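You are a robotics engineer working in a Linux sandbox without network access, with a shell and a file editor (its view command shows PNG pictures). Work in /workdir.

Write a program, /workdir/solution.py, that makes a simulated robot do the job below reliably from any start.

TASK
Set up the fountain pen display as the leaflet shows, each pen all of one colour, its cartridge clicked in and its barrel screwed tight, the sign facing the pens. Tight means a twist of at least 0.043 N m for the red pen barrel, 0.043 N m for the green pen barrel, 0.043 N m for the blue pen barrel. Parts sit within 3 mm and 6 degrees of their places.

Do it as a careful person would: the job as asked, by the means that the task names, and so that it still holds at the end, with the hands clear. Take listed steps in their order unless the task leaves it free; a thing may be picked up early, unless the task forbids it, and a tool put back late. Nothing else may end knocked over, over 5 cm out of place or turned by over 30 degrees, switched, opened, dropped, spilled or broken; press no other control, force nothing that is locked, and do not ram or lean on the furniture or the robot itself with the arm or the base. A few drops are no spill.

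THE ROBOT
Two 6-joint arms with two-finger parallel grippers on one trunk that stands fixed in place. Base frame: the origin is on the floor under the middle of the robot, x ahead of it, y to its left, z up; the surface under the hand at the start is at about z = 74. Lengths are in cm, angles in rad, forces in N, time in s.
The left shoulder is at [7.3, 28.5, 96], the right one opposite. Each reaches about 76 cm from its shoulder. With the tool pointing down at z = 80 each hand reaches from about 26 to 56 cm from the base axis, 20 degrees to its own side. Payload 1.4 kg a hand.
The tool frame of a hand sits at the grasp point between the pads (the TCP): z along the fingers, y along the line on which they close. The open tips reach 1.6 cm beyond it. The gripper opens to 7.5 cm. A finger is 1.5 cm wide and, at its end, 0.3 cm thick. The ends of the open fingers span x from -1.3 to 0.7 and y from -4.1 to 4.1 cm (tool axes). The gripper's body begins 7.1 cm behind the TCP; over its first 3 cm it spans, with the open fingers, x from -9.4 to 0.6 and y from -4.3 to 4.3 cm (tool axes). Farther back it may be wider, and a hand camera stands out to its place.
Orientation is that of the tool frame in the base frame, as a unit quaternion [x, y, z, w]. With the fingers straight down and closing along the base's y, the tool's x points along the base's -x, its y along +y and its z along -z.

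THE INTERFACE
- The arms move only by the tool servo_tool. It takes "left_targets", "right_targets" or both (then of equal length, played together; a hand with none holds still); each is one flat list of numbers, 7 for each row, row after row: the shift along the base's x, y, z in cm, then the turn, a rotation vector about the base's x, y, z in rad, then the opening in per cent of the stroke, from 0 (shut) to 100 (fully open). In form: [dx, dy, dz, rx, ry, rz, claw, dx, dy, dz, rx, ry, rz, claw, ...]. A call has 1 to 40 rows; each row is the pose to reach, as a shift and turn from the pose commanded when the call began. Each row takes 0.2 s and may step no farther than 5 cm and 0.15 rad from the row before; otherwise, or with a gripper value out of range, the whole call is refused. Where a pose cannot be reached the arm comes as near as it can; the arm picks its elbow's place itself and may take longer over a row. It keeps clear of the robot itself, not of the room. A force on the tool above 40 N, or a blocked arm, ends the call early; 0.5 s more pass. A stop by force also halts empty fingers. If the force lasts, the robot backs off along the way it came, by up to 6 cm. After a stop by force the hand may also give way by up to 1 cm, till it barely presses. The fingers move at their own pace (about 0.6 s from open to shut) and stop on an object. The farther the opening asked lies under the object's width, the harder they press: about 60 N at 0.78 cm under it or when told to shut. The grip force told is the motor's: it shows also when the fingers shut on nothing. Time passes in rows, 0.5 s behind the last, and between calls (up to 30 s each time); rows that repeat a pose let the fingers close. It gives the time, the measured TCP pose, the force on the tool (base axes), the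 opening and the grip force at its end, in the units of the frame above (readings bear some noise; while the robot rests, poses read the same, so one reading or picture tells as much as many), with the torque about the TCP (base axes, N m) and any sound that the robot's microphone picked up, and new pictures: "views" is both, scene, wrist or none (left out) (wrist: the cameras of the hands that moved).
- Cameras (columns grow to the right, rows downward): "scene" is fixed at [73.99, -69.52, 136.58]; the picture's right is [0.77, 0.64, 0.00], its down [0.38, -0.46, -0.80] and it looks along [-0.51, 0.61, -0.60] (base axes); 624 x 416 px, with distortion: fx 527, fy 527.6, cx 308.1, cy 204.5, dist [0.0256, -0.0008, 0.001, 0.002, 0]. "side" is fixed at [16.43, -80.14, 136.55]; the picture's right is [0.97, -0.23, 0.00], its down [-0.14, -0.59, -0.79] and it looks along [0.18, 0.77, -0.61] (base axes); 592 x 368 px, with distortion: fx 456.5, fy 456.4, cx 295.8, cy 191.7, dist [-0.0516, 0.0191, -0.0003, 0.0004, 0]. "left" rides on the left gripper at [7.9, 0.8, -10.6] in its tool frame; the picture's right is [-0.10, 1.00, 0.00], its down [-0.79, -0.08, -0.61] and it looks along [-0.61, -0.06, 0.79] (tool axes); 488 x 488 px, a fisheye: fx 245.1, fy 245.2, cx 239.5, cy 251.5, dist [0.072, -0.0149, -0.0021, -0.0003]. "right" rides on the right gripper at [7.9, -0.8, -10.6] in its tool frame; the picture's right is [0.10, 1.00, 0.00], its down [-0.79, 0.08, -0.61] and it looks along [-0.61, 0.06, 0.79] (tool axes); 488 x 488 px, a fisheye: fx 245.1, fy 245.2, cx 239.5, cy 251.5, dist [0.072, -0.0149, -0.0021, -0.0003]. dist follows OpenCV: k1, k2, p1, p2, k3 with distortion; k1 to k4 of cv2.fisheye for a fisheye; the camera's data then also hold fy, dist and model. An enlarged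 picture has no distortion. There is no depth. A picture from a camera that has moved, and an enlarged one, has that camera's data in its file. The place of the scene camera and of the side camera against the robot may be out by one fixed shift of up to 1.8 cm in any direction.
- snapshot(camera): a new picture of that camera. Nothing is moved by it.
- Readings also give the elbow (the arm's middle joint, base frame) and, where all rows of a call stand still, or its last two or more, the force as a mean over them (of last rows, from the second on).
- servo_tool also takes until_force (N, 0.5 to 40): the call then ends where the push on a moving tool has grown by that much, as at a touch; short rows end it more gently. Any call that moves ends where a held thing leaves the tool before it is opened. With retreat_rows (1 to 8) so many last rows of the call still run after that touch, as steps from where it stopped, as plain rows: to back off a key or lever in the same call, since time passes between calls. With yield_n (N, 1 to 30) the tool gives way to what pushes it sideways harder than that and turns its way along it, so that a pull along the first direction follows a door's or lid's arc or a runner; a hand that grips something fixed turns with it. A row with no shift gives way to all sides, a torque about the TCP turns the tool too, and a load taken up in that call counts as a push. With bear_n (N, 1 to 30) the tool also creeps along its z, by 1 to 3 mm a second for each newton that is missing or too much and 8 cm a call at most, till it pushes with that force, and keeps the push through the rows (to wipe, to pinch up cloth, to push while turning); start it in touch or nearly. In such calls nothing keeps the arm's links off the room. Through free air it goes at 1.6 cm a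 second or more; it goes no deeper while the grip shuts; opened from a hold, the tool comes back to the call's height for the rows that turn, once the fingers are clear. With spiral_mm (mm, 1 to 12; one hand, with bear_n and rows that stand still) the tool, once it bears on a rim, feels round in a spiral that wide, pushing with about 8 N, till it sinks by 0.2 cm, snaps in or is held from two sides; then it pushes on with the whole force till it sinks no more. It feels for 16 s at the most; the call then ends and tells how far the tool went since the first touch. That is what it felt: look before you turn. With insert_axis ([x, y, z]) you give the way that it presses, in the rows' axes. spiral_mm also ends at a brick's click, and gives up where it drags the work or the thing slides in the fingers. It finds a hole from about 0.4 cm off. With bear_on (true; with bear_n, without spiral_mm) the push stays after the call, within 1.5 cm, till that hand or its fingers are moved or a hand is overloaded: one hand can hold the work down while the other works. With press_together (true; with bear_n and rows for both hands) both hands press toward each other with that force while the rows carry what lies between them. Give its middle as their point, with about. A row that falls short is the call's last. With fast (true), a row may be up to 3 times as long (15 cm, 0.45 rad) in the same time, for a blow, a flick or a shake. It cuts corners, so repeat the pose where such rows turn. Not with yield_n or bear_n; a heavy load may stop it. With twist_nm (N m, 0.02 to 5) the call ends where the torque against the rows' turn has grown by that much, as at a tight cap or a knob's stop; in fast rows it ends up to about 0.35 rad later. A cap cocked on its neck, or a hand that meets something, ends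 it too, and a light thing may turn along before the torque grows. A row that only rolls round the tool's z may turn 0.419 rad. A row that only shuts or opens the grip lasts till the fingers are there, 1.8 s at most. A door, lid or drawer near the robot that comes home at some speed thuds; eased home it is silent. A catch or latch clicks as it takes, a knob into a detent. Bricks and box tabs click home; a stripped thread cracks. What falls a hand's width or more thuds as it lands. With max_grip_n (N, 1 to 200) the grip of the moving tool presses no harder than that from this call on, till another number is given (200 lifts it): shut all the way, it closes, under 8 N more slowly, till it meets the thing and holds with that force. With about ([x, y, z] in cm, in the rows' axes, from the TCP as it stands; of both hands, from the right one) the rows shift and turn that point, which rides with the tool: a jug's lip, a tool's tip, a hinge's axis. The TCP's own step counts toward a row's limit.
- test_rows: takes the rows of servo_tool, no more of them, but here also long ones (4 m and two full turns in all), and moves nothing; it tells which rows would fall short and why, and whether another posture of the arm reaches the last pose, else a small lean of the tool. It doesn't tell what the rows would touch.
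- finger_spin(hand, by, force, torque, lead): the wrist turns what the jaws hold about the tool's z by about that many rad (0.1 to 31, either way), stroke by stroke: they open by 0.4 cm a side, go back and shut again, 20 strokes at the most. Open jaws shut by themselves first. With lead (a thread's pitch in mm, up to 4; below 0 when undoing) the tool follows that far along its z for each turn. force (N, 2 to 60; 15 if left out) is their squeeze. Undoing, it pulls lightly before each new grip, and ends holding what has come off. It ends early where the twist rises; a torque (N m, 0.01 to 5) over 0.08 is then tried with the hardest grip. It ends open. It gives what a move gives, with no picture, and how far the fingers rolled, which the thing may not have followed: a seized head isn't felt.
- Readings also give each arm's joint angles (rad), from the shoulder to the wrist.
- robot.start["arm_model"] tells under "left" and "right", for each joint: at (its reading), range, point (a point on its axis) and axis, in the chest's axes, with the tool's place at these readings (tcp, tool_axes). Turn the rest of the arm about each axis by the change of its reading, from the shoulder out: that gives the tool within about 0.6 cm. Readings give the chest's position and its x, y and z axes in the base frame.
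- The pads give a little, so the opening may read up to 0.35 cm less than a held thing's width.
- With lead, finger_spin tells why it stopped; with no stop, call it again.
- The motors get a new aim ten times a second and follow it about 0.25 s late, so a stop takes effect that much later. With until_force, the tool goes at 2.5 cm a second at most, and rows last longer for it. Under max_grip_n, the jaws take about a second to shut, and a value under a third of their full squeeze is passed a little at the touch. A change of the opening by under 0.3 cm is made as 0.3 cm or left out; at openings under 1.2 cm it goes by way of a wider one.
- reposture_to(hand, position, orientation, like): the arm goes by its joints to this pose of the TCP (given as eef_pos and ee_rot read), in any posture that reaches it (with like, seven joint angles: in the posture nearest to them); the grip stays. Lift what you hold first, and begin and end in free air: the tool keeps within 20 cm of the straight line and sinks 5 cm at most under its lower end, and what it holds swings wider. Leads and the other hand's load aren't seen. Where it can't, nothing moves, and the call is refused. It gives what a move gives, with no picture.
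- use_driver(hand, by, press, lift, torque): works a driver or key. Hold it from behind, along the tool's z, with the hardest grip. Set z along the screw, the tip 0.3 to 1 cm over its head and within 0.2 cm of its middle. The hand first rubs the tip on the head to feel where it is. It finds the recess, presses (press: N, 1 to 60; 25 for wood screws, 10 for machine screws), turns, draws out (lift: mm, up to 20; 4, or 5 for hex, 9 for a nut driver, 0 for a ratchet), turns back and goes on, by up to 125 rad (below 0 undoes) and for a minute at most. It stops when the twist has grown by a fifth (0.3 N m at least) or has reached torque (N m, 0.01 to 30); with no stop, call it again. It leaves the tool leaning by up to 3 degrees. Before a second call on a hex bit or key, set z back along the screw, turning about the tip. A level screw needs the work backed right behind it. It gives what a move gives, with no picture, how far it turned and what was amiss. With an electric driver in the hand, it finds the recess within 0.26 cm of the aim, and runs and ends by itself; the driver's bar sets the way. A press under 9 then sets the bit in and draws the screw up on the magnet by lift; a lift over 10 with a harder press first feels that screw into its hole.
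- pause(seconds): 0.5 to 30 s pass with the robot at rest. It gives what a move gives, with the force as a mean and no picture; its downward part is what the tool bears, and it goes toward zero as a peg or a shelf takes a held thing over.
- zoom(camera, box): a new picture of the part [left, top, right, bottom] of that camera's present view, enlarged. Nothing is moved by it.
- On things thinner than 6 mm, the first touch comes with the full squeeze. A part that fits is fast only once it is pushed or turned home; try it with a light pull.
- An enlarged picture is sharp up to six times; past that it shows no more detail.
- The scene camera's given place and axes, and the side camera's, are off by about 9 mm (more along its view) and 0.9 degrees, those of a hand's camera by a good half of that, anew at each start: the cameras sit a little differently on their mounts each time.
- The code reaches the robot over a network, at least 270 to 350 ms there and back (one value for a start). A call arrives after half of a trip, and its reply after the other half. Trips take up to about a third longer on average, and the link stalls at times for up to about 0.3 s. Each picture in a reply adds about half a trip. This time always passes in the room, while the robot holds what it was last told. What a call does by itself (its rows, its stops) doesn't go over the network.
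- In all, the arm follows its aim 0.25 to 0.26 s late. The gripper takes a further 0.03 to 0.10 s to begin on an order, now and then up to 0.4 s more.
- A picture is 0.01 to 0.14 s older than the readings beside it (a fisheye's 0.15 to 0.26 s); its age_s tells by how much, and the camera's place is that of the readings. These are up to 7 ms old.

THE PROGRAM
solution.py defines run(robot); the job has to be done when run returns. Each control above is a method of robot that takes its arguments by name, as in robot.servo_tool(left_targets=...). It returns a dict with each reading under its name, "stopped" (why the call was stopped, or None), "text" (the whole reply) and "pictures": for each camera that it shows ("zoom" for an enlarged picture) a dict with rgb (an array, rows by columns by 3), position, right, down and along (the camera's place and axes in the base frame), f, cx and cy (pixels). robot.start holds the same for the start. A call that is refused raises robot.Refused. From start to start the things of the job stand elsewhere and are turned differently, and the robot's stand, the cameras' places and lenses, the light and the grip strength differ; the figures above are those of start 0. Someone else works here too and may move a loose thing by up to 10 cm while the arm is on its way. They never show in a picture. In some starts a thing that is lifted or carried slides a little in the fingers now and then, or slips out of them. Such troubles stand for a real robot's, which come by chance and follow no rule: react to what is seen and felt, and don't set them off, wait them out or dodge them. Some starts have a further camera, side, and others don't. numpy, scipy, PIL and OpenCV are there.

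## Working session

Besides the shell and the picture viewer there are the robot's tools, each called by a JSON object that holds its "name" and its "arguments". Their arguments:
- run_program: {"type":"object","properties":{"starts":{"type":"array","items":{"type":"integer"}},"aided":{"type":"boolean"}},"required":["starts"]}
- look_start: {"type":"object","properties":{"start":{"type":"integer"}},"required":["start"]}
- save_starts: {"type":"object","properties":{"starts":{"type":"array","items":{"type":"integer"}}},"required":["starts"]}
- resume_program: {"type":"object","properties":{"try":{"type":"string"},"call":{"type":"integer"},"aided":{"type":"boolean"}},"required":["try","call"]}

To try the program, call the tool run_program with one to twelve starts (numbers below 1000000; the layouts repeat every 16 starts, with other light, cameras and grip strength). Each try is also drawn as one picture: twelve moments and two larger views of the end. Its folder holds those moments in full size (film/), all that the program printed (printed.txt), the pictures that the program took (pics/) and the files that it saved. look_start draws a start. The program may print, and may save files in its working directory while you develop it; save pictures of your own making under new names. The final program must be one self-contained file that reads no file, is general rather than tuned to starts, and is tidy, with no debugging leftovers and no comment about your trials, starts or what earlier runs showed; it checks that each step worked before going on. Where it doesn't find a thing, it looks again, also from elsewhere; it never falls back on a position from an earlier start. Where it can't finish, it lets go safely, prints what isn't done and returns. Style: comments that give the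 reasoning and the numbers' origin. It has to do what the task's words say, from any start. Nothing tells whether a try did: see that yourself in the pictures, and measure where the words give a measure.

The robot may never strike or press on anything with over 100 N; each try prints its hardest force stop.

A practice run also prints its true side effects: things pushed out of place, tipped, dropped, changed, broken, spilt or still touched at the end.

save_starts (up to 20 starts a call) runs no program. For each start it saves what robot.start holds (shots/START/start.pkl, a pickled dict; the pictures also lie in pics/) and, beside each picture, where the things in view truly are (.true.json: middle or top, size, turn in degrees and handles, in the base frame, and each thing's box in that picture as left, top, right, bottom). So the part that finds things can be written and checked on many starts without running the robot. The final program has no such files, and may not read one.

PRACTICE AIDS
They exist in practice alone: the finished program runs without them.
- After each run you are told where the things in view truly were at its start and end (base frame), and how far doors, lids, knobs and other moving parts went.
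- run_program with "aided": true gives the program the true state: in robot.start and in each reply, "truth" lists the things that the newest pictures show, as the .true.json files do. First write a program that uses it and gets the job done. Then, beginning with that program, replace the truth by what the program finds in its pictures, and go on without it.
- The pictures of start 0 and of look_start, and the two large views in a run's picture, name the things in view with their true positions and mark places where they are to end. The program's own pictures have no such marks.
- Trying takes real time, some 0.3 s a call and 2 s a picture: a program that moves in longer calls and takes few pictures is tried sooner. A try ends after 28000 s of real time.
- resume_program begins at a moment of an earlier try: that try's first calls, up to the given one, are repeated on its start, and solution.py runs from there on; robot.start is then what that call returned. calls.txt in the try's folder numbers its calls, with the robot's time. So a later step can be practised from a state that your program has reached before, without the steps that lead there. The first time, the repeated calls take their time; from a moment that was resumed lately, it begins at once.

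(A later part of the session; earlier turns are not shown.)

```bash
cd /workdir && cat src/70_plan.py src/75_look.py
```

```text
# ----------------------------------------------------------------------------------------------
# Planning: which poses are free, and how to get from one to another.
# ----------------------------------------------------------------------------------------------

TABLE_TOP = [(HERE, (5, -90, 60), (110, 90, TABLE))]
# The robot's deck, post and shoulders, as large as its own guard takes them to be.
TRUNK = [(HERE, (-20, -45, 77), (16.8, 45, 87)), (HERE, (-6, -5, 87), (5, 5, 150)),
         (HERE, (0, 23, 87), (13, 37, 100)), (HERE, (0, -37, 87), (13, -23, 100))]
UPPER_ARM = len(LIMBS[1])
ALL_LIMBS = sum(map(len, LIMBS.values()))


def ball_gaps(a, a_radii, b, b_radii):
    """The least gap between two sets of balls, or between stacks of such sets."""
    a, b = (np.asarray(p - (40, 0, 90), np.float32) for p in (a, b))
    square = (a * a).sum(-1)[..., :, None] + (b * b).sum(-1)[..., None, :] - 2 * a @ np.swapaxes(b, -1, -2)
    return (np.sqrt(np.maximum(square, 0)) - np.float32(a_radii[:, None] + b_radii)).min(axis=(-1, -2))


def load_balls(thing, T):
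    """Balls that fill a thing held at T in the tool frame."""
    balls = np.vstack([fill(low, high, max(1.3, np.subtract(high, low).min() / 2.1)) for _, low, high in thing.boxes])
    return np.c_[apply(T, balls[:, :3]), balls[:, 3]]


class Planner:
    def __init__(self, world):
        self.world, self.random, self.unexplored = world, np.random.default_rng(0), []
        self.failures = []  # (arm, tool pose) of tries that went wrong

    def obstacles(self, ignore=(), table=TABLE_TOP):
        things = self.world.known([*ignore, *(arm.held for arm in self.world.arms)])
        return Boxes(table + TRUNK + self.unexplored + [box for thing in things for box in thing.placed_boxes()])

    def load(self, arm):
        return None if arm.held is None else load_balls(arm.held, arm.held.node.value)

    def clearance(self, arm, angles, gap, boxes, load=None, alone=False):
        """How far the arm stays from the boxes, from itself and from the other arm, for each posture."""
        centres, radii = arm.balls(angles, gap, load)
        room = (boxes.distance(centres[:, :-UPPER_ARM]) - radii[:-UPPER_ARM]).min(axis=1)
        # The camera and what the hand holds can swing against the arm's own long links.
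        own = ball_gaps(centres[:, :-ALL_LIMBS - 7], radii[:-ALL_LIMBS - 7], centres[:, -UPPER_ARM - 2:], radii[-UPPER_ARM - 2:])
        own = np.minimum(own, ball_gaps(centres[:, -ALL_LIMBS - 5:-ALL_LIMBS - 4], radii[-ALL_LIMBS - 5:-ALL_LIMBS - 4],
                                        centres[:, -ALL_LIMBS + 2:], radii[-ALL_LIMBS + 2:]))
        room = np.minimum(room, own + 1.0)
        if not alone:
            other = self.world.other(arm)
            room = np.minimum(room, ball_gaps(centres, radii, *other.balls(other.angles(), other.gap, self.load(other))))
        return room

    def rate(self, arm, poses, gap, lift, touched, load=None):
        """A cost for working at each tool pose, coming down on it from `lift` above; infinite where
        the arm cannot. It is meant to come close to the table and to the things in `touched`."""
        stations = [arm.solve(shift(z=height) @ poses) for height in np.linspace(0, lift, 2 + int(lift / 3))]
        room = np.minimum(stations[0][1], np.min([room for _, room in stations[1:]], axis=0) + 0.02)
        cost, ok = np.full(len(poses), np.inf), room > 0.02
        if ok.any():
            centres, radii = arm.balls(stations[0][0][ok], gap)
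            close = Boxes(TABLE_TOP + [box for thing in touched[1:] for box in thing.placed_boxes()])
            ok[ok] = (close.distance(centres) - radii).min(axis=1) > 0
        if ok.any():
            boxes = self.obstacles(touched, [])
            clear = np.min([self.clearance(arm, angles[ok], gap, boxes, load, True) for angles, _ in stations], axis=0)
            cost[ok] = np.where(clear > 0, np.maximum(0.2 - room[ok], 0) * 8 + np.maximum(1 - clear, 0) ** 2 * 2, np.inf)
        for T in [T for failed, T in self.failures if failed is arm]:
            unlike = np.square((poses - T)[:, :3] / (0.5, 0.5, 0.5, 4)).sum(axis=(1, 2))
            cost += 1.2 * np.exp(-unlike)
        return cost

    def picks(self, arm, part):
        """The ways to pick a part up, as (cost, grip, opening to come with), best first."""
        grips, found = part.pick_grips(), {}
        touched = [part] + ([] if part.parent is None else [part.parent])
        # Where a wall is near, the fingers come with less to spare, at the risk of brushing the part.
        for (spare, risk), span in itertools.product(((1.5, 0), (0.9, 0.6), (0.5, 1.6)), {grip.span for grip in grips}):
            some = [grip for grip in grips if grip.span == span and found.get(grip, (np.inf,))[0] > grip.cost + risk + 0.3]
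            if some:
                poses = np.array([self.open_pose(part, grip, span + spare) for grip in some])
                for grip, cost in zip(some, self.rate(arm, poses, span + spare, 5, touched)):
                    if cost + grip.cost + risk < found.get(grip, (np.inf,))[0]:
                        found[grip] = (cost + grip.cost + risk, grip, span + spare)
        return sorted(found.values(), key=lambda pick: pick[0])

    @staticmethod
    def open_pose(part, grip, opening):
        """The tool's pose for a grip while the fingers are still open: one may rest on the table."""
        T = part.grip_frame() @ grip.entry
        return shift(z=max(0, TABLE + 0.05 + lowest_tip(T, opening, -EZ))) @ T

    def bases(self, part):
        """The part, and what it stands on and in once it is in place."""
        inside = [self.world.cartridges[part.colour]] if isinstance(part, Barrel) else []
        return [part, part.base, self.world.stand] + inside

    def placings(self, arm, part):
        """For each kind of grip with which the arm can set a part in place, the cost of that."""
        best = {}
        for width in {grip.width for grip in part.grips}:
            grips = [grip for grip in part.grips if grip.width == width]
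            poses = part.seats()[0] @ np.array([grip.T for grip in grips])
            for grip, cost in zip(grips, self.rate(arm, poses, width + 1, part.clear + 2.5, self.bases(part))):
                if cost + grip.cost < best.get(grip.kind, np.inf):
                    best[grip.kind] = cost + grip.cost
        return best

    def best_seat(self, arm, part):
        """Which of its like seats the held part can best be set in, or None."""
        poses = part.seats() @ inv(part.node.value)
        cost = self.rate(arm, poses, arm.gap + 1, part.clear + 2.5, self.bases(part), self.load(arm))
        cost += 0.3 * np.square(arm.solve(poses)[0][:, 4:] * (2, 1)).sum(axis=1)
        return int(cost.argmin()) if np.isfinite(cost.min()) else None

    def meetings(self, held, gap, part, placings):
        """The grips, with their costs, by which a part held at `held` in one hand can be taken by
        the other, and then set in place."""
        own, found = hand_balls(gap + 0.8), []
        for grip in part.grips:
            beside = held @ grip.T
            # The robot's own guard keeps hands apart that point nearly the same way.
            if grip.kind in placings and (beside[2, 2] < math.cos(80 * DEG) or norm(beside[:3, 3]) > 8):
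                balls = hand_balls(grip.width + 1.2)
                way = np.array([beside @ shift(z=-back) for back in (0, 2, 5)])
                clear = ball_gaps(apply(way, balls[:, :3]), balls[:, 3], own[:, :3], own[:, 3]).min()
                if clear > 0.2:
                    found.append((placings[grip.kind] + 2 * max(1.2 - clear, 0) + max(beside[2, 2] + 0.1, 0), grip))
        return sorted(found, key=lambda meeting: meeting[0])

    def fetching(self, part):
        """The best way to get a part into a hand that can set it in place, or None:
        (cost, arm, grip, opening, whether it has to be passed to the other hand)."""
        plans, placings = [], {arm: self.placings(arm, part) for arm in self.world.arms}
        for arm in self.world.arms:
            picks = self.picks(arm, part)
            plans += [(cost + placings[arm][grip.kind] - grip.cost / 2, arm, grip, opening, False)
                      for cost, grip, opening in picks if grip.kind in placings[arm]]
            for cost, grip, opening in picks:
                if cost + 2 > min([plan[0] for plan in plans], default=np.inf):
                    break
                meetings = self.meetings(inv(grip.T), grip.width, part, placings[self.world.other(arm)])
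                if meetings:
                    plans.append((cost + 2 + meetings[0][0], arm, grip, opening, True))
        return min(plans, key=lambda plan: plan[0], default=None)

    def handovers(self, giver, held, gap, meetings):
        """Where the hands can meet: yields the giver's angles and the taker's grip, best first."""
        taker, meetings = self.world.other(giver), meetings[:60]
        beside = np.array([held @ grip.T for _, grip in meetings])
        x, y, z, heading, tilt, roll = grid((30, 37, 44), (-10, 0, 10), (82, 88, 94), np.arange(-90, 91, 22.5) * DEG,
                                            np.arange(-15, 91, 15) * DEG, np.arange(-90, 91, 30) * DEG)
        poses = placed(aimed(heading + np.arctan2(y - giver.chain.base[1, 3], x - 6), tilt) @ spin(2, roll), np.c_[x, y, z])
        angles, room = giver.solve(poses)
        poses, angles, room = (v[room > 0.12] for v in (poses, angles, room))
        boxes, options = self.obstacles(), []
        # Should the part fall, it is to fall only a little way, and on bare table.
        below = self.obstacles(table=[]).distance(poses[:, :3, 3] * (1, 1, 0) + (0, 0, TABLE + 1))
        given = np.maximum(0.3 - room, 0) * 4 + 0.05 * (poses[:, 2, 3] - 82) + 0.08 * np.maximum(6 - below, 0)
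        for k, (cost, _) in enumerate(meetings):
            room = np.minimum(taker.solve(poses @ beside[k])[1], taker.solve(poses @ beside[k] @ shift(z=-6))[1])
            total = np.where(room > 0.1, cost + given + np.maximum(0.3 - room, 0) * 4, np.inf)
            options += [(total[n], n, k) for n in np.argsort(total)[:150] if np.isfinite(total[n])]
        options.sort()
        for first in range(0, len(options), 60):
            _, n, k = (np.array(v) for v in zip(*options[first:first + 60]))
            back = giver.solve(poses[n] @ shift(z=-4))[0]
            ok = np.minimum(*(self.clearance(giver, q, gap + 1.5, boxes, None, True) for q in (angles[n], back))) > 1.5
            mine, radii = giver.balls(angles[n], gap)
            for distance in (0, 6):
                q = taker.solve(poses[n] @ beside[k] @ shift(z=-distance))[0]
                theirs = taker.balls(q, 3.0)[0]
                ok &= self.clearance(taker, q, 3.0, boxes, None, True) > 1.5
                ok &= ball_gaps(mine[:, -ALL_LIMBS:], radii[-ALL_LIMBS:], theirs, radii) > 2.5
                ok &= ball_gaps(theirs[:, -ALL_LIMBS:], radii[-ALL_LIMBS:], mine, radii) > 2.5
            for a, b in zip(n[ok], k[ok]):
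                yield angles[a], meetings[b][1]

    def route(self, arm, goal, ignore=()):
        """Postures between which the joints can sweep freely, ending at the goal."""
        boxes, load, start = self.obstacles(ignore), self.load(arm), arm.angles()
        gap = max(arm.gap, arm.opening)
        ends = self.clearance(arm, np.array([start, goal]), gap, boxes, load)
        tips = arm.links().fk(np.array([start, goal]))
        stops = [start, goal]
        for T, way in itertools.product(tips, ((0, 0, 4), (0, 0, 9))):
            for back in (0, 4, 9):
                angles, room = arm.solve(shift(*way) @ T @ shift(z=-back))
                stops += [angles] if room > 0 else []
        for margin, extra in ((2.0, 25), (1.2, 90), (0.5, 200)):
            spots = self.random.uniform((24, -45, 86), (52, 45, 106), (8 * extra, 3))
            angles, room = arm.solve(placed(aimed(*self.random.uniform((-2.6, -0.2), (2.6, 0.9), (8 * extra, 2)).T), spots))
            nodes = np.vstack([stops, angles[room > 0.05][:extra]])
            nodes = np.vstack([nodes[:2], nodes[2:][self.clearance(arm, nodes[2:], gap, boxes, load) > margin]])

            def free(a, b):
                path = np.linspace(a, b, 3 + int(np.abs(b - a) @ (50, 40, 35, 25, 20, 10) / 1.6))
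                # Close to its ends a route need be no freer than they are.
                away = np.linalg.norm(arm.links().fk(path)[:, None, :3, 3] - tips[:, :3, 3], axis=2)
                need = np.minimum(margin, (ends - 0.1 + 0.15 * away).min(axis=1))
                return bool(np.all(self.clearance(arm, path, gap, boxes, load) >= need))

            length = np.abs(nodes[:, None] - nodes) @ (3, 2, 2, 1, 1, 0.6) + 0.3
            checked = set()
            for _ in range(4 * extra):
                before = dijkstra(length, indices=1, return_predecessors=True)[1]
                if before[0] < 0:
                    break
                way = [0]
                while way[-1] != 1:
                    way.append(before[way[-1]])
                for a, b in zip(way, way[1:]):
                    if (a, b) not in checked and not free(nodes[a], nodes[b]):
                        length[a, b] = length[b, a] = np.inf
                        break
                    checked.add((a, b))
                else:
                    return nodes[way]
        raise Trouble(f"no free way for the {arm.name} arm")

    def viewpoint(self, arm, point, ignore=(), distance=22, unlike=(), lowest=0, steep=False):
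        """Angles from which the hand's camera sees a point, or None.

        The view should be near, steep, and from another side than the directions in `unlike`.
        """
        heading, tilt, far, slant = grid(np.arange(-170, 171, 20) * DEG, np.arange(-15, 61, 15) * DEG,
                                         distance * np.array([1, 1.3, 1.7, 2.2]), (-0.35, 0.05))
        R = aimed(heading, tilt)
        # The point is to lie ahead of the fingertips in the picture, where no part of the hand is.
        ray = unit(np.c_[slant, np.zeros(len(slant)), np.ones(len(slant))])
        poses = placed(R, point - np.einsum("nij,nj->ni", R[:, :3, :3], arm.mount.value[:3, 3] + far[:, None] * ray))
        angles, room = arm.solve(poses)
        sight = np.einsum("nij,nj->ni", R[:, :3, :3], ray)
        cost = far / distance + slant + 0.12 * np.abs(angles - arm.angles()).sum(axis=1)
        cost += 6 * (sight[:, 2] + 1) if steep else 2 * np.maximum(sight[:, 2] + 0.8, 0)
        for direction in unlike:
            cost += 6 * np.maximum(sight @ direction - 0.7, 0)
        boxes = self.obstacles()
        hiding = Boxes(TRUNK + [box for thing in self.world.known(ignore) for box in thing.placed_boxes()])
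        order = [k for k in np.argsort(cost) if room[k] > 0.03 and poses[k, 2, 3] > lowest and sight[k, 2] < -0.35][:120]
        if order:
            for k, clear in zip(order, self.clearance(arm, angles[order], arm.gap, boxes, self.load(arm))):
                if clear > 2 and not hiding.hide(point[None], point - far[k] * sight[k], 0.2)[0]:
                    return angles[k]
        return None


# ----------------------------------------------------------------------------------------------
# Getting about and finding things.
# ----------------------------------------------------------------------------------------------


class Lookout:
    def __init__(self, robot):
        self.world = World(robot)
        self.planner, self.colours_known = Planner(self.world), False

    def travel(self, arm, angles, ignore=()):
        stops = self.planner.route(arm, angles, ignore)
        arm.follow(np.vstack([arm.sweep(a, b) for a, b in zip(stops, stops[1:])]))

    def park(self, arm):
        """Out to its own side, where it hides little and is out of the other arm's way."""
        side = np.sign(arm.chain.base[1, 3])
        angles = arm.solve(placed(aimed(0.9 * side, 0), (23, 50 * side, 99)))[0]
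        if np.abs(angles - arm.angles()).max() > 0.15:
            self.travel(arm, angles)

    def nearest_arms(self, point):
        return sorted(self.world.arms, key=lambda arm: norm(arm.chain.base[:3, 3] - point))

    def go_and_see(self, arm, point, **options):
        """Point the hand's camera at a place. False if the arm cannot."""
        self.park(self.world.other(arm))
        angles = self.planner.viewpoint(arm, point, **options)
        if angles is not None:
            self.travel(arm, angles)
        return angles is not None

    def look(self, eye, things, points=None, margin=1.0):
        """Take an enlarged picture and learn from it. Tells for each thing whether it was seen."""
        world = self.world
        view = world.picture(eye, things[-1].corners() if points is None else points, margin)
        if eye in world.arms:
            world.see_fingers(eye, view)
        for block in (world.stand, world.nib_holder, world.barrel_holder):
            if block.known and block not in things:
                world.observe(eye, view, block, 0.8, widen=False)
        return [world.observe(eye, view, thing) for thing in things]

    def spot(self, eye, view, thing):
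        """Search a whole picture for a thing, and make sure of it in an enlarged one."""
        for x, y, yaw, _ in self.world.candidates(eye, view, thing, 2):
            T = thing.resting(x, y, yaw)
            corners = np.vstack([apply(T @ local, box_corners(low, high)) for local, low, high in thing.boxes])
            if self.world.locate(eye, self.world.picture(eye, corners, 3.0), thing, thing.sure):
                return True
        return False

    def find(self, things):
        """Find things anywhere on the table: from the fixed cameras, then with the hands'."""
        world, missing = self.world, list(things)
        last = [thing.middle() for thing in things if thing.known]
        for thing in things:
            thing.known = False

        def search(eye):
            view = world.picture(eye)
            for thing in list(missing):
                if self.spot(eye, view, thing):
                    missing.remove(thing)
                    self.furnish(thing)
            return not missing

        for arm in world.arms:
            self.park(arm)
        if any(search(eye) for eye in world.fixed):
            return
        # What they cannot see lies behind something, so the hands look down from all over.
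        places = [(x, y, TABLE) for x in (58, 36) for y in (24, 42, 6, -12, -30, -45)]
        places.sort(key=lambda place: min([norm(place - point) for point in last], default=0))
        for place in map(np.array, places):
            arm = self.nearest_arms(place)[0]
            if self.go_and_see(arm, place, distance=24, lowest=90, steep=True) and search(arm):
                return
        raise Trouble("cannot find the " + ", the ".join(thing.name for thing in missing))

    def furnish(self, holder):
        """What stands in a holder is known as soon as the holder is."""
        world = self.world
        if holder is world.nib_holder and not world.sign.known:
            world.put(world.sign, holder, holder.SIGN, variances(0.05, 0.05, 0.03, 0.03, 0.005, 0.005))
        if holder is world.barrel_holder and not world.barrels["red"].known:
            self.set_out(world.barrels, COLOURS)
            self.set_out(world.cartridges, COLOURS)

    def set_out(self, parts, order):
        holder = self.world.barrel_holder
        for colour, x in zip(order, holder.PLACES):
            part = parts[colour]
            self.world.put(part, holder, shift(x, *part.in_holder), variances(0.03, 0.03, 0.02, 0.012, 0.012, 0.1))

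    def read_colours(self, eye):
        """Which colour stands where in the barrel holder. False if the picture leaves a doubt."""
        world, holder = self.world, self.world.barrel_holder
        view = world.picture(eye, np.vstack([holder.corners(), holder.middle() + 9 * EZ]))
        if not world.observe(eye, view, holder):
            return False
        for parts in (world.barrels, world.cartridges):
            rod, votes = parts["red"], []
            for x in holder.PLACES:
                points = np.add((x, *rod.in_holder), np.outer(np.linspace(0.35, 0.7, 8) * rod.length, EZ))
                shades = view.shades(view.pixels(apply(inv(eye.camera()) @ holder.pose(), points)), world.table_colour[eye])
                votes.append({colour: int(np.sum(shades == SHADES.index(colour))) for colour in COLOURS})
            tally = sorted((sum(vote[colour] for vote, colour in zip(votes, order)), order)
                           for order in itertools.permutations(COLOURS))
            if tally[-1][0] < tally[-2][0] + 5:
                return False
            self.set_out(parts, tally[-1][1])
        return True

    def recognise(self, eye, view, block):
        """Learn from a known block how a camera stands, however far out that is."""
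        return self.world.observe(eye, view, block, 0.85, widen=False) or self.world.locate(eye, view, block, 0.8, anew=False)

    def calibrate(self, arm):
        """The joints read some degrees wrong. Views of the blocks from four sides tell by how much."""
        world, sides = self.world, []
        holders = sorted((world.nib_holder, world.barrel_holder), key=lambda h: norm(h.middle() - arm.chain.base[:3, 3]))
        for turn in range(8):
            target = holders[0] if turn in (1, 2, 5) else world.stand
            if not self.go_and_see(arm, target.middle(), ignore=[target], distance=26 + 2 * turn % 6, unlike=sides, lowest=93):
                continue
            view = world.picture(arm)
            world.see_fingers(arm, view)
            if self.recognise(arm, view, target):
                for block in (world.stand, *holders):
                    if block is not target:
                        world.observe(arm, view, block, 0.85, widen=False)
                self.look(arm, [target])
                if target is world.barrel_holder and not self.colours_known:
                    self.colours_known = self.read_colours(arm)
                sides.append(unit(target.middle() - arm.camera()[:3, 3]))
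            if len(sides) == 4:
                return
        if not sides:
            raise Trouble(f"the {arm.name} hand's camera does not find the stand")

    def survey(self):
        world = self.world
        for arm in world.arms:
            world.see_fingers(arm, arm.lens)
        # Till all is found, the hands keep above the tallest part and short of the leaflet.
        self.planner.unexplored = [(HERE, (14, -70, TABLE), (90, 70, 85)), (HERE, (60, -70, TABLE), (90, 70, 101))]
        self.find([world.stand, world.barrel_holder, world.nib_holder, world.leaflet])
        self.planner.unexplored.pop()
        for eye in world.fixed:
            self.recognise(eye, world.picture(eye, world.stand.corners(), 5), world.stand)
        self.colours_known = any(self.read_colours(eye) for eye in world.fixed)
        for arm in world.arms:
            self.calibrate(arm)
        for arm in self.nearest_arms(world.barrel_holder.middle()) * 2:
            if not self.colours_known and self.go_and_see(arm, world.barrel_holder.middle(), ignore=world.things):
                self.colours_known = self.read_colours(arm)
        if not self.colours_known:
            raise Trouble("cannot tell the colours in the barrel holder")
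        self.find([world.bottle, *world.nibs.values()])
        self.planner.unexplored = []
```

```bash
cd /workdir && cat src/80_skills.py dev/hooks.py dev/m2.py dev/m3.py dev/cp.py dev/ed.py dev/L dev/lib.py dev/feas.py dev/mont.py; ls runs; ls runs/018_start0
```

```text
# ----------------------------------------------------------------------------------------------
# Picking parts up, passing them from hand to hand, and setting them in place.
# ----------------------------------------------------------------------------------------------


class Hands(Lookout):
    def close_in(self, arm, goal, back, look, within):
        """Bring the tool to goal(), which shifts as look() improves the belief."""
        for _ in range(4):
            arm.come_down(goal(), back)
            look()
            miss = goal()[:3, 3] - arm.pose()[:3, 3]
            along = miss @ unit(back)
            if norm(miss - along * unit(back)) < within and abs(along) < 0.3:
                return

    def insist_on(self, arm, part, wide=False):
        """Look at a part with the hand's camera, first with the block that it stands in if `wide`.
        It must not be missing."""
        block = [part.parent] if wide and isinstance(part.parent, Thing) else []
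        if self.look(arm, block + [part], margin=7.0 if block else 2.0)[-1] is False:
            raise Trouble(f"the {part.name} is not where it was")

    def shut_on(self, arm, part, width, force):
        """Grip a part, and take it to lie between the pads."""
        arm.grip(0, force)
        if not width - 0.4 < arm.gap < width + 0.3:
            raise Trouble(f"the {arm.name} hand shut to {arm.gap:.2f} cm on the {part.name}")
        T = inv(arm.pose()) @ part.pose()
        pad = np.array([0, 0, TIP - 0.5])
        T = shift(*pad) @ pose(swing(T[:3, :3] @ part.face(T[1, :3], width), EY)) @ shift(*-pad) @ T
        T[1, 3] = 0
        arm.held = part
        self.world.put(part, arm, T, part.play(0.12) + variances(0, 0, 0, 0, 0, 0.1))

    def let_go(self, arm, spare=1.4):
        arm.held = None
        arm.grip(arm.gap + spare)

    def pick(self, arm, part, grip, opening):
        """Pick a part up from where it rests."""
        def goal(height):
            return shift(z=height) @ self.planner.open_pose(part, grip, opening)

        self.park(self.world.other(arm))
        arm.opening = opening
        over = part.corners()[:, 2].max() + 0.4 + lowest_tip(goal(0), opening, -EZ)
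        self.travel(arm, arm.solve(goal(over + 3.5))[0])
        self.insist_on(arm, part, wide=True)
        self.close_in(arm, lambda: goal(over), 1.6 * EZ, lambda: self.insist_on(arm, part), (opening - grip.span) / 6)
        if part.lies():
            # The table sets the depth: the fingertips rest on it with about a newton.
            arm.move(shift(z=-0.4) @ part.grip_frame() @ grip.entry, 0.4, free=False)
        else:
            arm.move(goal(0), 0.5)
        self.shut_on(arm, part, grip.width, part.squeeze)
        arm.move(shift(z=over + 2.5) @ arm.pose(), 0.5)
        self.check_hold(arm)

    def check_hold(self, arm):
        """See how a part lies in the hand, as it may have slid."""
        part = arm.held
        if arm.gap < 0.15:
            raise Trouble(f"the {part.name} has slipped out of the hand")
        self.world.belief.loosen(part.node, part.play(0.05))
        self.insist_on(arm, part)

    def hand_over(self, giver, part):
        taker = self.world.other(giver)
        meetings = self.planner.meetings(part.node.value, giver.gap, part, self.planner.placings(taker, part))
        self.park(taker)
        for angles, grip in itertools.islice(self.planner.handovers(giver, part.node.value, giver.gap, meetings), 0, 200, 40):
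            def goal(back):
                return part.pose() @ grip.T @ shift(z=-back)

            self.travel(giver, angles)
            self.check_hold(giver)
            taker.opening = grip.width + 1.4
            if taker.can_reach([goal(6), goal(3), goal(-0.5)]):
                break
        else:
            raise Trouble(f"the hands find no place to pass the {part.name}")
        over = 0.4 + lowest_tip(inv(part.pose()) @ goal(0) @ shift(z=0), 0, -EZ) + part.boxes[-1][2][2]
        self.travel(taker, taker.solve(goal(over + 4))[0])
        self.insist_on(taker, part)
        self.close_in(taker, lambda: goal(over), -1.6 * goal(0)[:3, 2], lambda: self.insist_on(taker, part), 0.15)
        self.close_in(taker, lambda: goal(0), -(over + 0.6) * goal(0)[:3, 2], lambda: self.insist_on(taker, part), 0.12)
        self.shut_on(taker, part, grip.width, part.squeeze)
        self.let_go(giver, 1.0)
        giver.move(giver.pose() @ shift(z=-5), 0.5)
        self.check_hold(taker)

    def fetch(self, part):
        """Get a part into a hand that can set it in place. Returns that arm."""
        plan = self.planner.fetching(part)
        if plan is None:
            raise Trouble(f"no hand can get at the {part.name}")
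        _, arm, grip, opening, passed = plan
        self.pick(arm, part, grip, opening)
        if not passed:
            return arm
        self.hand_over(arm, part)
        return self.world.other(arm)

    def sight(self, arm, part, wide):
        """See a held part and its seat together."""
        world = self.world
        things = [world.stand] + [thing for thing in self.planner.bases(part)[1:] if thing is not world.stand] + [part]
        points = np.vstack([part.corners(), apply(part.seats()[0], part.entry * EZ)])
        seen = self.look(arm, things, points, 6.0 if wide else 2.0)
        if seen[0] is False or seen[-1] is False:
            raise Trouble(f"the {part.name if seen[0] else 'stand'} is not where it was")
        if wide:
            for eye in world.fixed:
                self.look(eye, things, points, 4.0)

    def set_in(self, arm, part):
        """Lower a held part into its seat, as far as it goes lightly."""
        self.park(self.world.other(arm))
        turned = self.planner.best_seat(arm, part)
        if turned is None:
            raise Trouble(f"the {arm.name} hand cannot set the {part.name} in place")

        def goal(height, aside=(0, 0)):
            return shift(*aside, height) @ part.seats()[turned] @ inv(part.node.value)

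        def off():
            return part.pose()[:3, 3] - part.seats()[turned][:3, 3] + part.close_fit * (part.pose()[:3, 2] - EZ)

        self.travel(arm, arm.solve(goal(part.clear + 2.5))[0])
        self.check_hold(arm)
        self.sight(arm, part, True)
        self.close_in(arm, lambda: goal(part.clear + 0.5), 1.5 * EZ, lambda: self.sight(arm, part, True), 0.12)
        back = min(part.entry + 1.2, 2.4)
        if part.clear > part.entry:
            self.close_in(arm, lambda: goal(part.entry + 0.4), (back - 0.8) * EZ, lambda: self.sight(arm, part, False), 0.08)
        misses = []
        for _ in range(14):
            arm.come_down(goal(-0.1, next_try(misses)), back * EZ, free=False)
            if off()[2] < part.entry - 0.35:
                return
            misses.append(off()[:2])
            self.world.belief.loosen(part.node, part.play(0.03))
            if len(misses) % 3 == 1:
                self.sight(arm, part, False)
        raise Trouble(f"the {part.name} does not go into its place")


def next_try(misses):
    """Where to come down next: at the likeliest place for the hole, given where it was not."""
    places = np.column_stack(grid(*[np.arange(-0.3, 0.31, 0.02)] * 2))
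    chance = np.exp(-0.5 * np.square(places / 0.09).sum(axis=1))
    for miss in misses:
        chance *= 1 - 0.9 * np.exp(-0.5 * np.square((places - miss) / 0.055).sum(axis=1))
    return places[chance.argmax()]


# ======================= development hooks (not in the final program) =======================
import os, pickle, sys, time, traceback
np.set_printoptions(precision=2, suppress=True, linewidth=200)
exec(open('/workdir/dev/draw.py').read())
class DEV: calls=0; t=0.0; depth=0; n=0; job=None; f=None; view=None; items=[]; notes=[]; pics=0; robot=None
def log(*a):
    if DEV.f is None: DEV.f=open('log.txt','w'); os.makedirs('ov',exist_ok=True)
    print('%4d %4.0f'%(DEV.calls,DEV.t),' '*DEV.depth,*a,file=DEV.f,flush=True)
def nm(x):
    if hasattr(x,'name'): return x.name
    if isinstance(x,Grip):
        return 'grip(tilt %.0f w %.2f span %.2f c %.1f)'%(math.degrees(math.atan2(-x.T[2,0],-x.T[2,2])),x.width,x.span,x.cost)
    if isinstance(x,(list,tuple)): return '['+','.join(nm(y) for y in x)+']'
    if isinstance(x,float): return '%.2f'%x
    if isinstance(x,np.ndarray): return str(x) if x.size<8 else 'arr'
    return '' if callable(x) else str(x)
class Spy:
    def __init__(s,r): s.__dict__['r']=r
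    def __getattr__(s,k):
        f=getattr(s.r,k)
        if k in('start','Refused'): return f
        def call(**kw):
            DEV.calls+=1; r=f(**kw); DEV.t=r.get('time_s',DEV.t)
            if k in('zoom','snapshot'): DEV.pics+=1
            odd=[l for l in r['text'].split('\n') if any(w in l.lower() for w in('sound','click','thud','crack','short','heard','left the'))]
            if r.get('stopped') or odd: log('!!',k,r.get('stopped'),' / '.join(odd)[:300])
            return r
        return call
    def __reduce__(s): return (int,())
def traced(cls,*names):
    for n in names:
        def mk(f,n):
            def g(self,*a,**k):
                log('>',n,*[nm(x) for x in a]); DEV.depth+=1
                try: return f(self,*a,**k)
                finally: DEV.depth-=1
            return g
        if hasattr(cls,n): setattr(cls,n,mk(getattr(cls,n),n))
def flush_view():
    if DEV.view is not None:
        v,name=DEV.view
        cv2.imwrite('ov/%s.jpg'%name,draw(v,DEV.items,1.0,0.6,name+'\n'+'\n'.join(DEV.notes))[...,::-1])
    DEV.view,DEV.items,DEV.notes=None,[],[]
_pic=World.picture
def picture(self,eye,*a,**k):
    flush_view(); v=_pic(self,eye,*a,**k); v.tag='%04d_%s'%(DEV.calls,eye.name); DEV.view=(v,v.tag); return v
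World.picture=picture
def note(view,th,fit,col,what):
    if DEV.view and DEV.view[0] is view and fit.seen:
        DEV.items.append((th.outline,fit.T,col)); DEV.notes.append('%s %s %.2f/%d'%(what,th.name,fit.agree,fit.seen))
_fit,_learn,_search,_obs=World.fit,World.learn,World.search,World.observe
def fit(self,eye,view,th,*a,**k):
    f=_fit(self,eye,view,th,*a,**k); f.view=view; DEV.last=f if not k else DEV.last; return f
def search(self,eye,view,th,least):
    f=_search(self,eye,view,th,least)
    if f is None: log('  search',eye.name,th.name,'none')
    else: f.view=view
    return f
def learn(self,eye,th,f):
    if len(f.rows)==1: log('  %s roll %.1f'%(eye.name,f.rest[0]*0.02/DEG)); return _learn(self,eye,th,f)
    rd,nd=lambda: inv(eye.camera())@th.pose(),eye.camera_nodes()+th.nodes()
    su=self.belief.surprise(rd,nd,f); T0=rd(); _learn(self,eye,th,f); T1=rd(); d=gap_between(T0,T1)
    note(f.view,th,Fit(T1,agree=f.agree,seen=f.seen),(0,255,255),'')
    log('  %s sees %s %.2f/%d su %.1f d %s r %s'%(eye.name,th.name,f.agree,f.seen,su,10*(T1-T0)[:3,3].round(2),(d[3:]/DEG).round(1)))
    with open('fits.pkl','ab') as o: pickle.dump((getattr(f.view,'tag',None),th.name,T1,f.agree,eye.camera(),th.parent and th.parent.name),o)
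def observe(self,eye,view,th,*a,**k):
    r=_obs(self,eye,view,th,*a,**k)
    if r is False: note(view,th,DEV.last,(255,0,0),'NO'); log('  %s MISSES %s %.2f/%d'%(eye.name,th.name,DEV.last.agree,DEV.last.seen))
    return r
World.fit,World.learn,World.search,World.observe=fit,learn,search,observe
_follow,_grip=Arm.follow,Arm.grip
def follow(self,path,*a,**k):
    _follow(self,path,*a,**k); T=self.pose()
    log('  %s %d rows at %s miss mm %s q %s'%(self.name,len(path),T[:3,3].round(1),(10*(T-self.links().fk(path[-1]))[:3,3]).round(1),np.round(1e3*(self.angles()-path[-1])).astype(int)))
def grip(self,*a,**k):
    _grip(self,*a,**k); log('  %s grip %s -> gap %.2f force %.1f'%(self.name,a,self.gap,self.reply[self.name+'_grasp_force']))
Arm.follow,Arm.grip=follow,grip
for cls in (Lookout,Hands,globals().get('Job')):
    if cls: traced(cls,*[n for n,f in vars(cls).items() if callable(f) and n[0]!='_' and n not in
        ('look','nearest_arms','park','travel','furnish','set_out','insist_on','spot') and not isinstance(f,staticmethod)])
def report(job):
    w=job.world
    for th in w.known():
        T=th.pose(); log('  =',th.name,apply(T,(0,0,getattr(th,'length',0)/2)).round(2),'yaw %.1f'%(yaw_of(T)/DEG if not(isinstance(th,Rod) and th.lies()) else math.atan2(-T[1,2],-T[0,2])/DEG-90),'lean %.1f'%(lean_of(T)/DEG),th.parent and th.parent.name)
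    for a in w.arms: log('  =',a.name,'offsets',a.offset.value/DEG,'sd',np.sqrt(np.diag(w.belief.P)[a.offset.at])/DEG,'foot',gap_between(a.chain.base,a.foot.value)*(1,1,1,1e3,1e3,1e3))
def save(job,name):
    for e in job.world.arms+job.world.fixed: e.lens._blurred={}
    for a in job.world.arms: a.reply={k:v for k,v in a.reply.items() if k!='pictures'}
    pickle.dump((job,DEV.calls),open('cp_%s.pkl'%name,'wb')); log('CHECKPOINT',name,DEV.calls)
def load(path,robot):
    job,DEV.calls=pickle.load(open(path,'rb')); job.world.robot=robot
    for a in job.world.arms: a.robot=robot
    return job
class _M: pass
_m=_M(); _m.__dict__=globals(); sys.modules['sol']=_m
for _c in list(globals().values()):
    if isinstance(_c,type) and _c.__module__==Thing.__module__ and _c is not Thing: _c.__module__='sol'
Thing.__module__='sol'
def run(robot):
    t0=time.process_time()
    try: main(Spy(robot))
    except Exception as e:
        log(traceback.format_exc()); print('EXC',repr(e)[:200])
    flush_view()
    if DEV.job: report(DEV.job)
    print('calls',DEV.calls,'pics',DEV.pics,'t %.0f'%DEV.t,'cpu %.0f'%(time.process_time()-t0))
def main(robot):
    job=DEV.job=Hands(robot); job.survey(); save(job,'survey'); report(job)
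    w=job.world
    nib=w.nibs['red']; c=w.cartridges['red']
    arm=job.fetch(nib)
    job.set_in(arm,nib)
    arm.press([2,4,5,3,0,0],nib.pose()[:3,3])
    w.attach(nib,w.stand); job.let_go(arm); arm.move(shift(z=3)@arm.pose(),0.5)
    job.sight(arm,nib,True)
    log('rel',inv(w.stand.pose())@nib.pose()); save(job,'nib1')
    arm=job.fetch(c); save(job,'fetched')
    for e in w.fixed: job.look(e,[c])
    job.set_in(arm,c); save(job,'in')
    for f in (2,4,6,8,10,13,16,19,22):
        arm.press([f,f],c.pose()[:3,3]); log('F',f,(inv(nib.pose())@c.pose())[:3,3],arm.reply[arm.name+'_wrist_force'],arm.gap)
        if 'click' in arm.reply['text']: log(arm.reply['text']); break
    arm.press(np.linspace(f,0,8),c.pose()[:3,3])
    w.belief.loosen(c.node,c.play(0.2)); job.sight(arm,c,True)
    log('rel',inv(nib.pose())@c.pose())
    w.attach(c,nib); job.let_go(arm); arm.move(shift(z=3)@arm.pose(),0.5)
    job.sight(arm,c,True)
    log('rel',inv(nib.pose())@c.pose()); save(job,'c1')
def main(robot):
    job=DEV.job=load('/workdir/runs/017_start0/cp_fetched.pkl',robot); w=job.world; L,R=w.arms; c=w.cartridges['red']; out=[]
    def shot(arm,th,T=None):
        v=w.picture(arm,th.corners(),0.6); w.see_fingers(arm,v); v._blurred={}
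        out.append((th.name,inv(arm.camera())@th.pose(),v))
    def low(arm,th,dist,n,el=(5,30)):
        p=th.middle(); h,t,sl=grid(np.arange(-180,180,10)*DEG,np.arange(30,101,10)*DEG,(-0.4,-0.2,0,0.2))
        Rm=aimed(h,t); Rm=np.vstack([Rm,Rm@spin(2,1.57),Rm@spin(2,-1.57)]); sl=np.tile(sl,3); ray=unit(np.c_[sl,0*sl,0*sl+1])
        Ts=placed(Rm,p-np.einsum('nij,nj->ni',Rm[:,:3,:3],arm.mount.value[:3,3]+dist*ray)); q,room=arm.solve(Ts)
        si=np.einsum('nij,nj->ni',Rm[:,:3,:3],ray); e=-np.arcsin(si@th.pose()[:3,2])/DEG
        ok=np.flatnonzero((room>0.05)&(e>el[0])&(e<el[1])); ok=ok[job.planner.clearance(arm,q[ok],arm.gap,job.planner.obstacles(),job.planner.load(arm))>1.8]
        ok=[k for k in ok[np.argsort(np.abs(e[ok]))] if not Boxes([b for o in w.known([th]) for b in o.placed_boxes()]).hide(p[None],p-dist*si[k],0.3)[0]]; done=[]
        for k in ok:
            if all(si[k]@d<0.85 for d in done) and len(done)<n:
                job.travel(arm,q[k]); done.append(si[k]); shot(arm,th); log('el',e[k])
    job.travel(R,R.solve(placed(aimed(1.0,40*DEG),(38,-2,96)))[0])
    low(L,c,17,2,(-12,12)); low(L,c,17,1,(-60,-30))
    job.park(L)
    low(R,w.barrels['green'],19,2,(5,40)); job.park(R)
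    low(L,w.bottle,18,3,(5,45)); low(L,w.sign,24,1,(5,45))
    pickle.dump(out,open('shots.pkl','wb'))
# load a checkpoint offline: exec this, then job=cp(path)
import types,sys,pickle,glob,os,time,json
_s=types.ModuleType('sol'); sys.modules['sol']=_s; _s.__dict__['__name__']='sol'
for f in sorted(glob.glob('/workdir/src/[0-8]*.py')): exec(compile(open(f).read(),f,'exec'),_s.__dict__)
exec(open('/workdir/dev/draw.py').read(),_s.__dict__)
globals().update({k:v for k,v in _s.__dict__.items() if not k.startswith('__')})
np.set_printoptions(precision=2,suppress=True,linewidth=170)
def cp(path): return pickle.load(open(path,'rb'))[0]
def loadpic(f):
    p={k:(np.array(v) if isinstance(v,list) else v) for k,v in json.load(open(f[:-4]+'.json')).items()}
    p['rgb']=cv2.imread(f)[...,::-1].copy(); return p
def fits(run):
    out=[]
    with open(run+'/fits.pkl','rb') as f:
        while True:
            try: out.append(pickle.load(f))
            except EOFError: return out
def pics(run):
    """tag -> file, by order"""
    tags=sorted(os.path.basename(f)[:-4] for f in glob.glob(run+'/ov/*.jpg')); fs=sorted(glob.glob(run+'/pics/*.png'))
    return dict(zip(tags,fs[len(fs)-len(tags):]))
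def sub(p,*pairs):
    import glob
    p=glob.glob('/workdir/src/%s*'%p)[0] if not p.startswith('/') else p
    s=open(p).read()
    for a,b in zip(pairs[::2],pairs[1::2]):
        assert s.count(a)==1,(p,s.count(a),a)
        s=s.replace(a,b)
    open(p,'w').write(s)
def between(p,a,b,new):
    import glob
    p=glob.glob('/workdir/src/%s*'%p)[0]; s=open(p).read()
    assert s.count(a)==1,(p,s.count(a),a)
    i=s.index(a); j=s.index(b,i+1) if b else len(s)
    open(p,'w').write(s[:i]+new+s[j:])
#!/bin/bash
# dev/L [run] [from-pattern]: the log of a run, short
d=$(ls -d /workdir/runs/${1:-}* | tail -1); echo $d
if [ -n "$2" ]; then sed -n "/$2/,\$p" $d/log.txt; else cat $d/log.txt; fi | grep -v '  = \|^  File\|^    .*[~^]\{3\}\|^    try: return' | sed 's/  */ /g;s/\[ /[/g;s/ \]/]/g;s/\. / /g;s/\.\]/]/g' | cut -c1-170
import glob,json,pickle,sys,os,time
for f in sorted(glob.glob('/workdir/src/[0-8]*.py')): exec(compile(open(f).read(),f,'exec'))
np.set_printoptions(precision=2,suppress=True,linewidth=170)
exec(open('/workdir/dev/draw.py').read())
def loadpic(f):
    p={k:(np.array(v) if isinstance(v,list) else v) for k,v in json.load(open(f[:-4]+'.json')).items()}
    p['rgb']=cv2.imread(f)[...,::-1].copy(); return p
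def truth(s):
    T={}
    for f in glob.glob(f'/workdir/shots/{s%16}/pics/*.true.json'):
        for t in json.load(open(f))['things']: T[t['name']]=t
    return T
class Fake:
    def __init__(s,n): s.start=pickle.load(open(f'/workdir/shots/{n}/start.pkl','rb'))
exec(open('/workdir/dev/ov.py').read())
def tilt(g): return math.degrees(math.atan2(-g.T[2,0],-g.T[2,2]))
for s in map(int,sys.argv[2:]):
    w=true_world(s); P=Planner(w); out=[]; t0=time.time()
    for a in w.arms:
        side=np.sign(a.chain.base[1,3]); a.q=a.solve(placed(aimed(0.9*side,0),(23,50*side,99)))[0]
    for part in [*w.nibs.values(),*w.cartridges.values(),*w.barrels.values(),w.sign,w.bottle]:
        if part.name.split()[-1][0] in sys.argv[1] or (part is w.bottle and 'o' in sys.argv[1]):
            pl=P.fetching(part)
            out.append('%s:%s'%(part.name[0]+part.name.split()[-1][0],'NONE' if pl is None else '%.1f%s%s'%(pl[0],pl[1].name[0],'>' if pl[4] else '')))
        w.put(part,part.base,part.seat,1e-6*np.eye(6))
    print(s,' '.join(out),'%.0fs'%(time.time()-t0),flush=True)
import sys,cv2,numpy as np
out=sys.argv[1]; cols=int(sys.argv[2]); fs=sys.argv[3:]
sc=1.0
if fs[0].startswith('x'): sc=float(fs[0][1:]); fs=fs[1:]
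ims=[cv2.imread(f) for f in fs]
if sc!=1: ims=[cv2.resize(i,None,fx=sc,fy=sc,interpolation=cv2.INTER_AREA if sc<1 else cv2.INTER_CUBIC) for i in ims]
h=max(i.shape[0] for i in ims); w=max(i.shape[1] for i in ims)
rows=(len(ims)+cols-1)//cols
M=np.zeros((rows*h,cols*w,3),np.uint8)
for k,(i,f) in enumerate(zip(ims,fs)):
    cv2.putText(i,f.split('/')[-1][:-4],(3,12),0,0.45,(0,255,255),1)
    M[k//cols*h:k//cols*h+i.shape[0],k%cols*w:k%cols*w+i.shape[1]]=i
cv2.imwrite(out,M)
002_start11
003_start0
004_start11
005_start11
006_start0
006_start16
006_start32
007_start0
008_start0
009_start0
009_start13
009_start2
009_start6
010_start13
010_start2
010_start6
011_start0
012_start0
013_start0
014_start0
015_start0
016_start0
016_start13
017_start0
018_start0
calls.txt
film
film.png
log.txt
ov
pics
printed.txt
shots.pkl
solution.py
```

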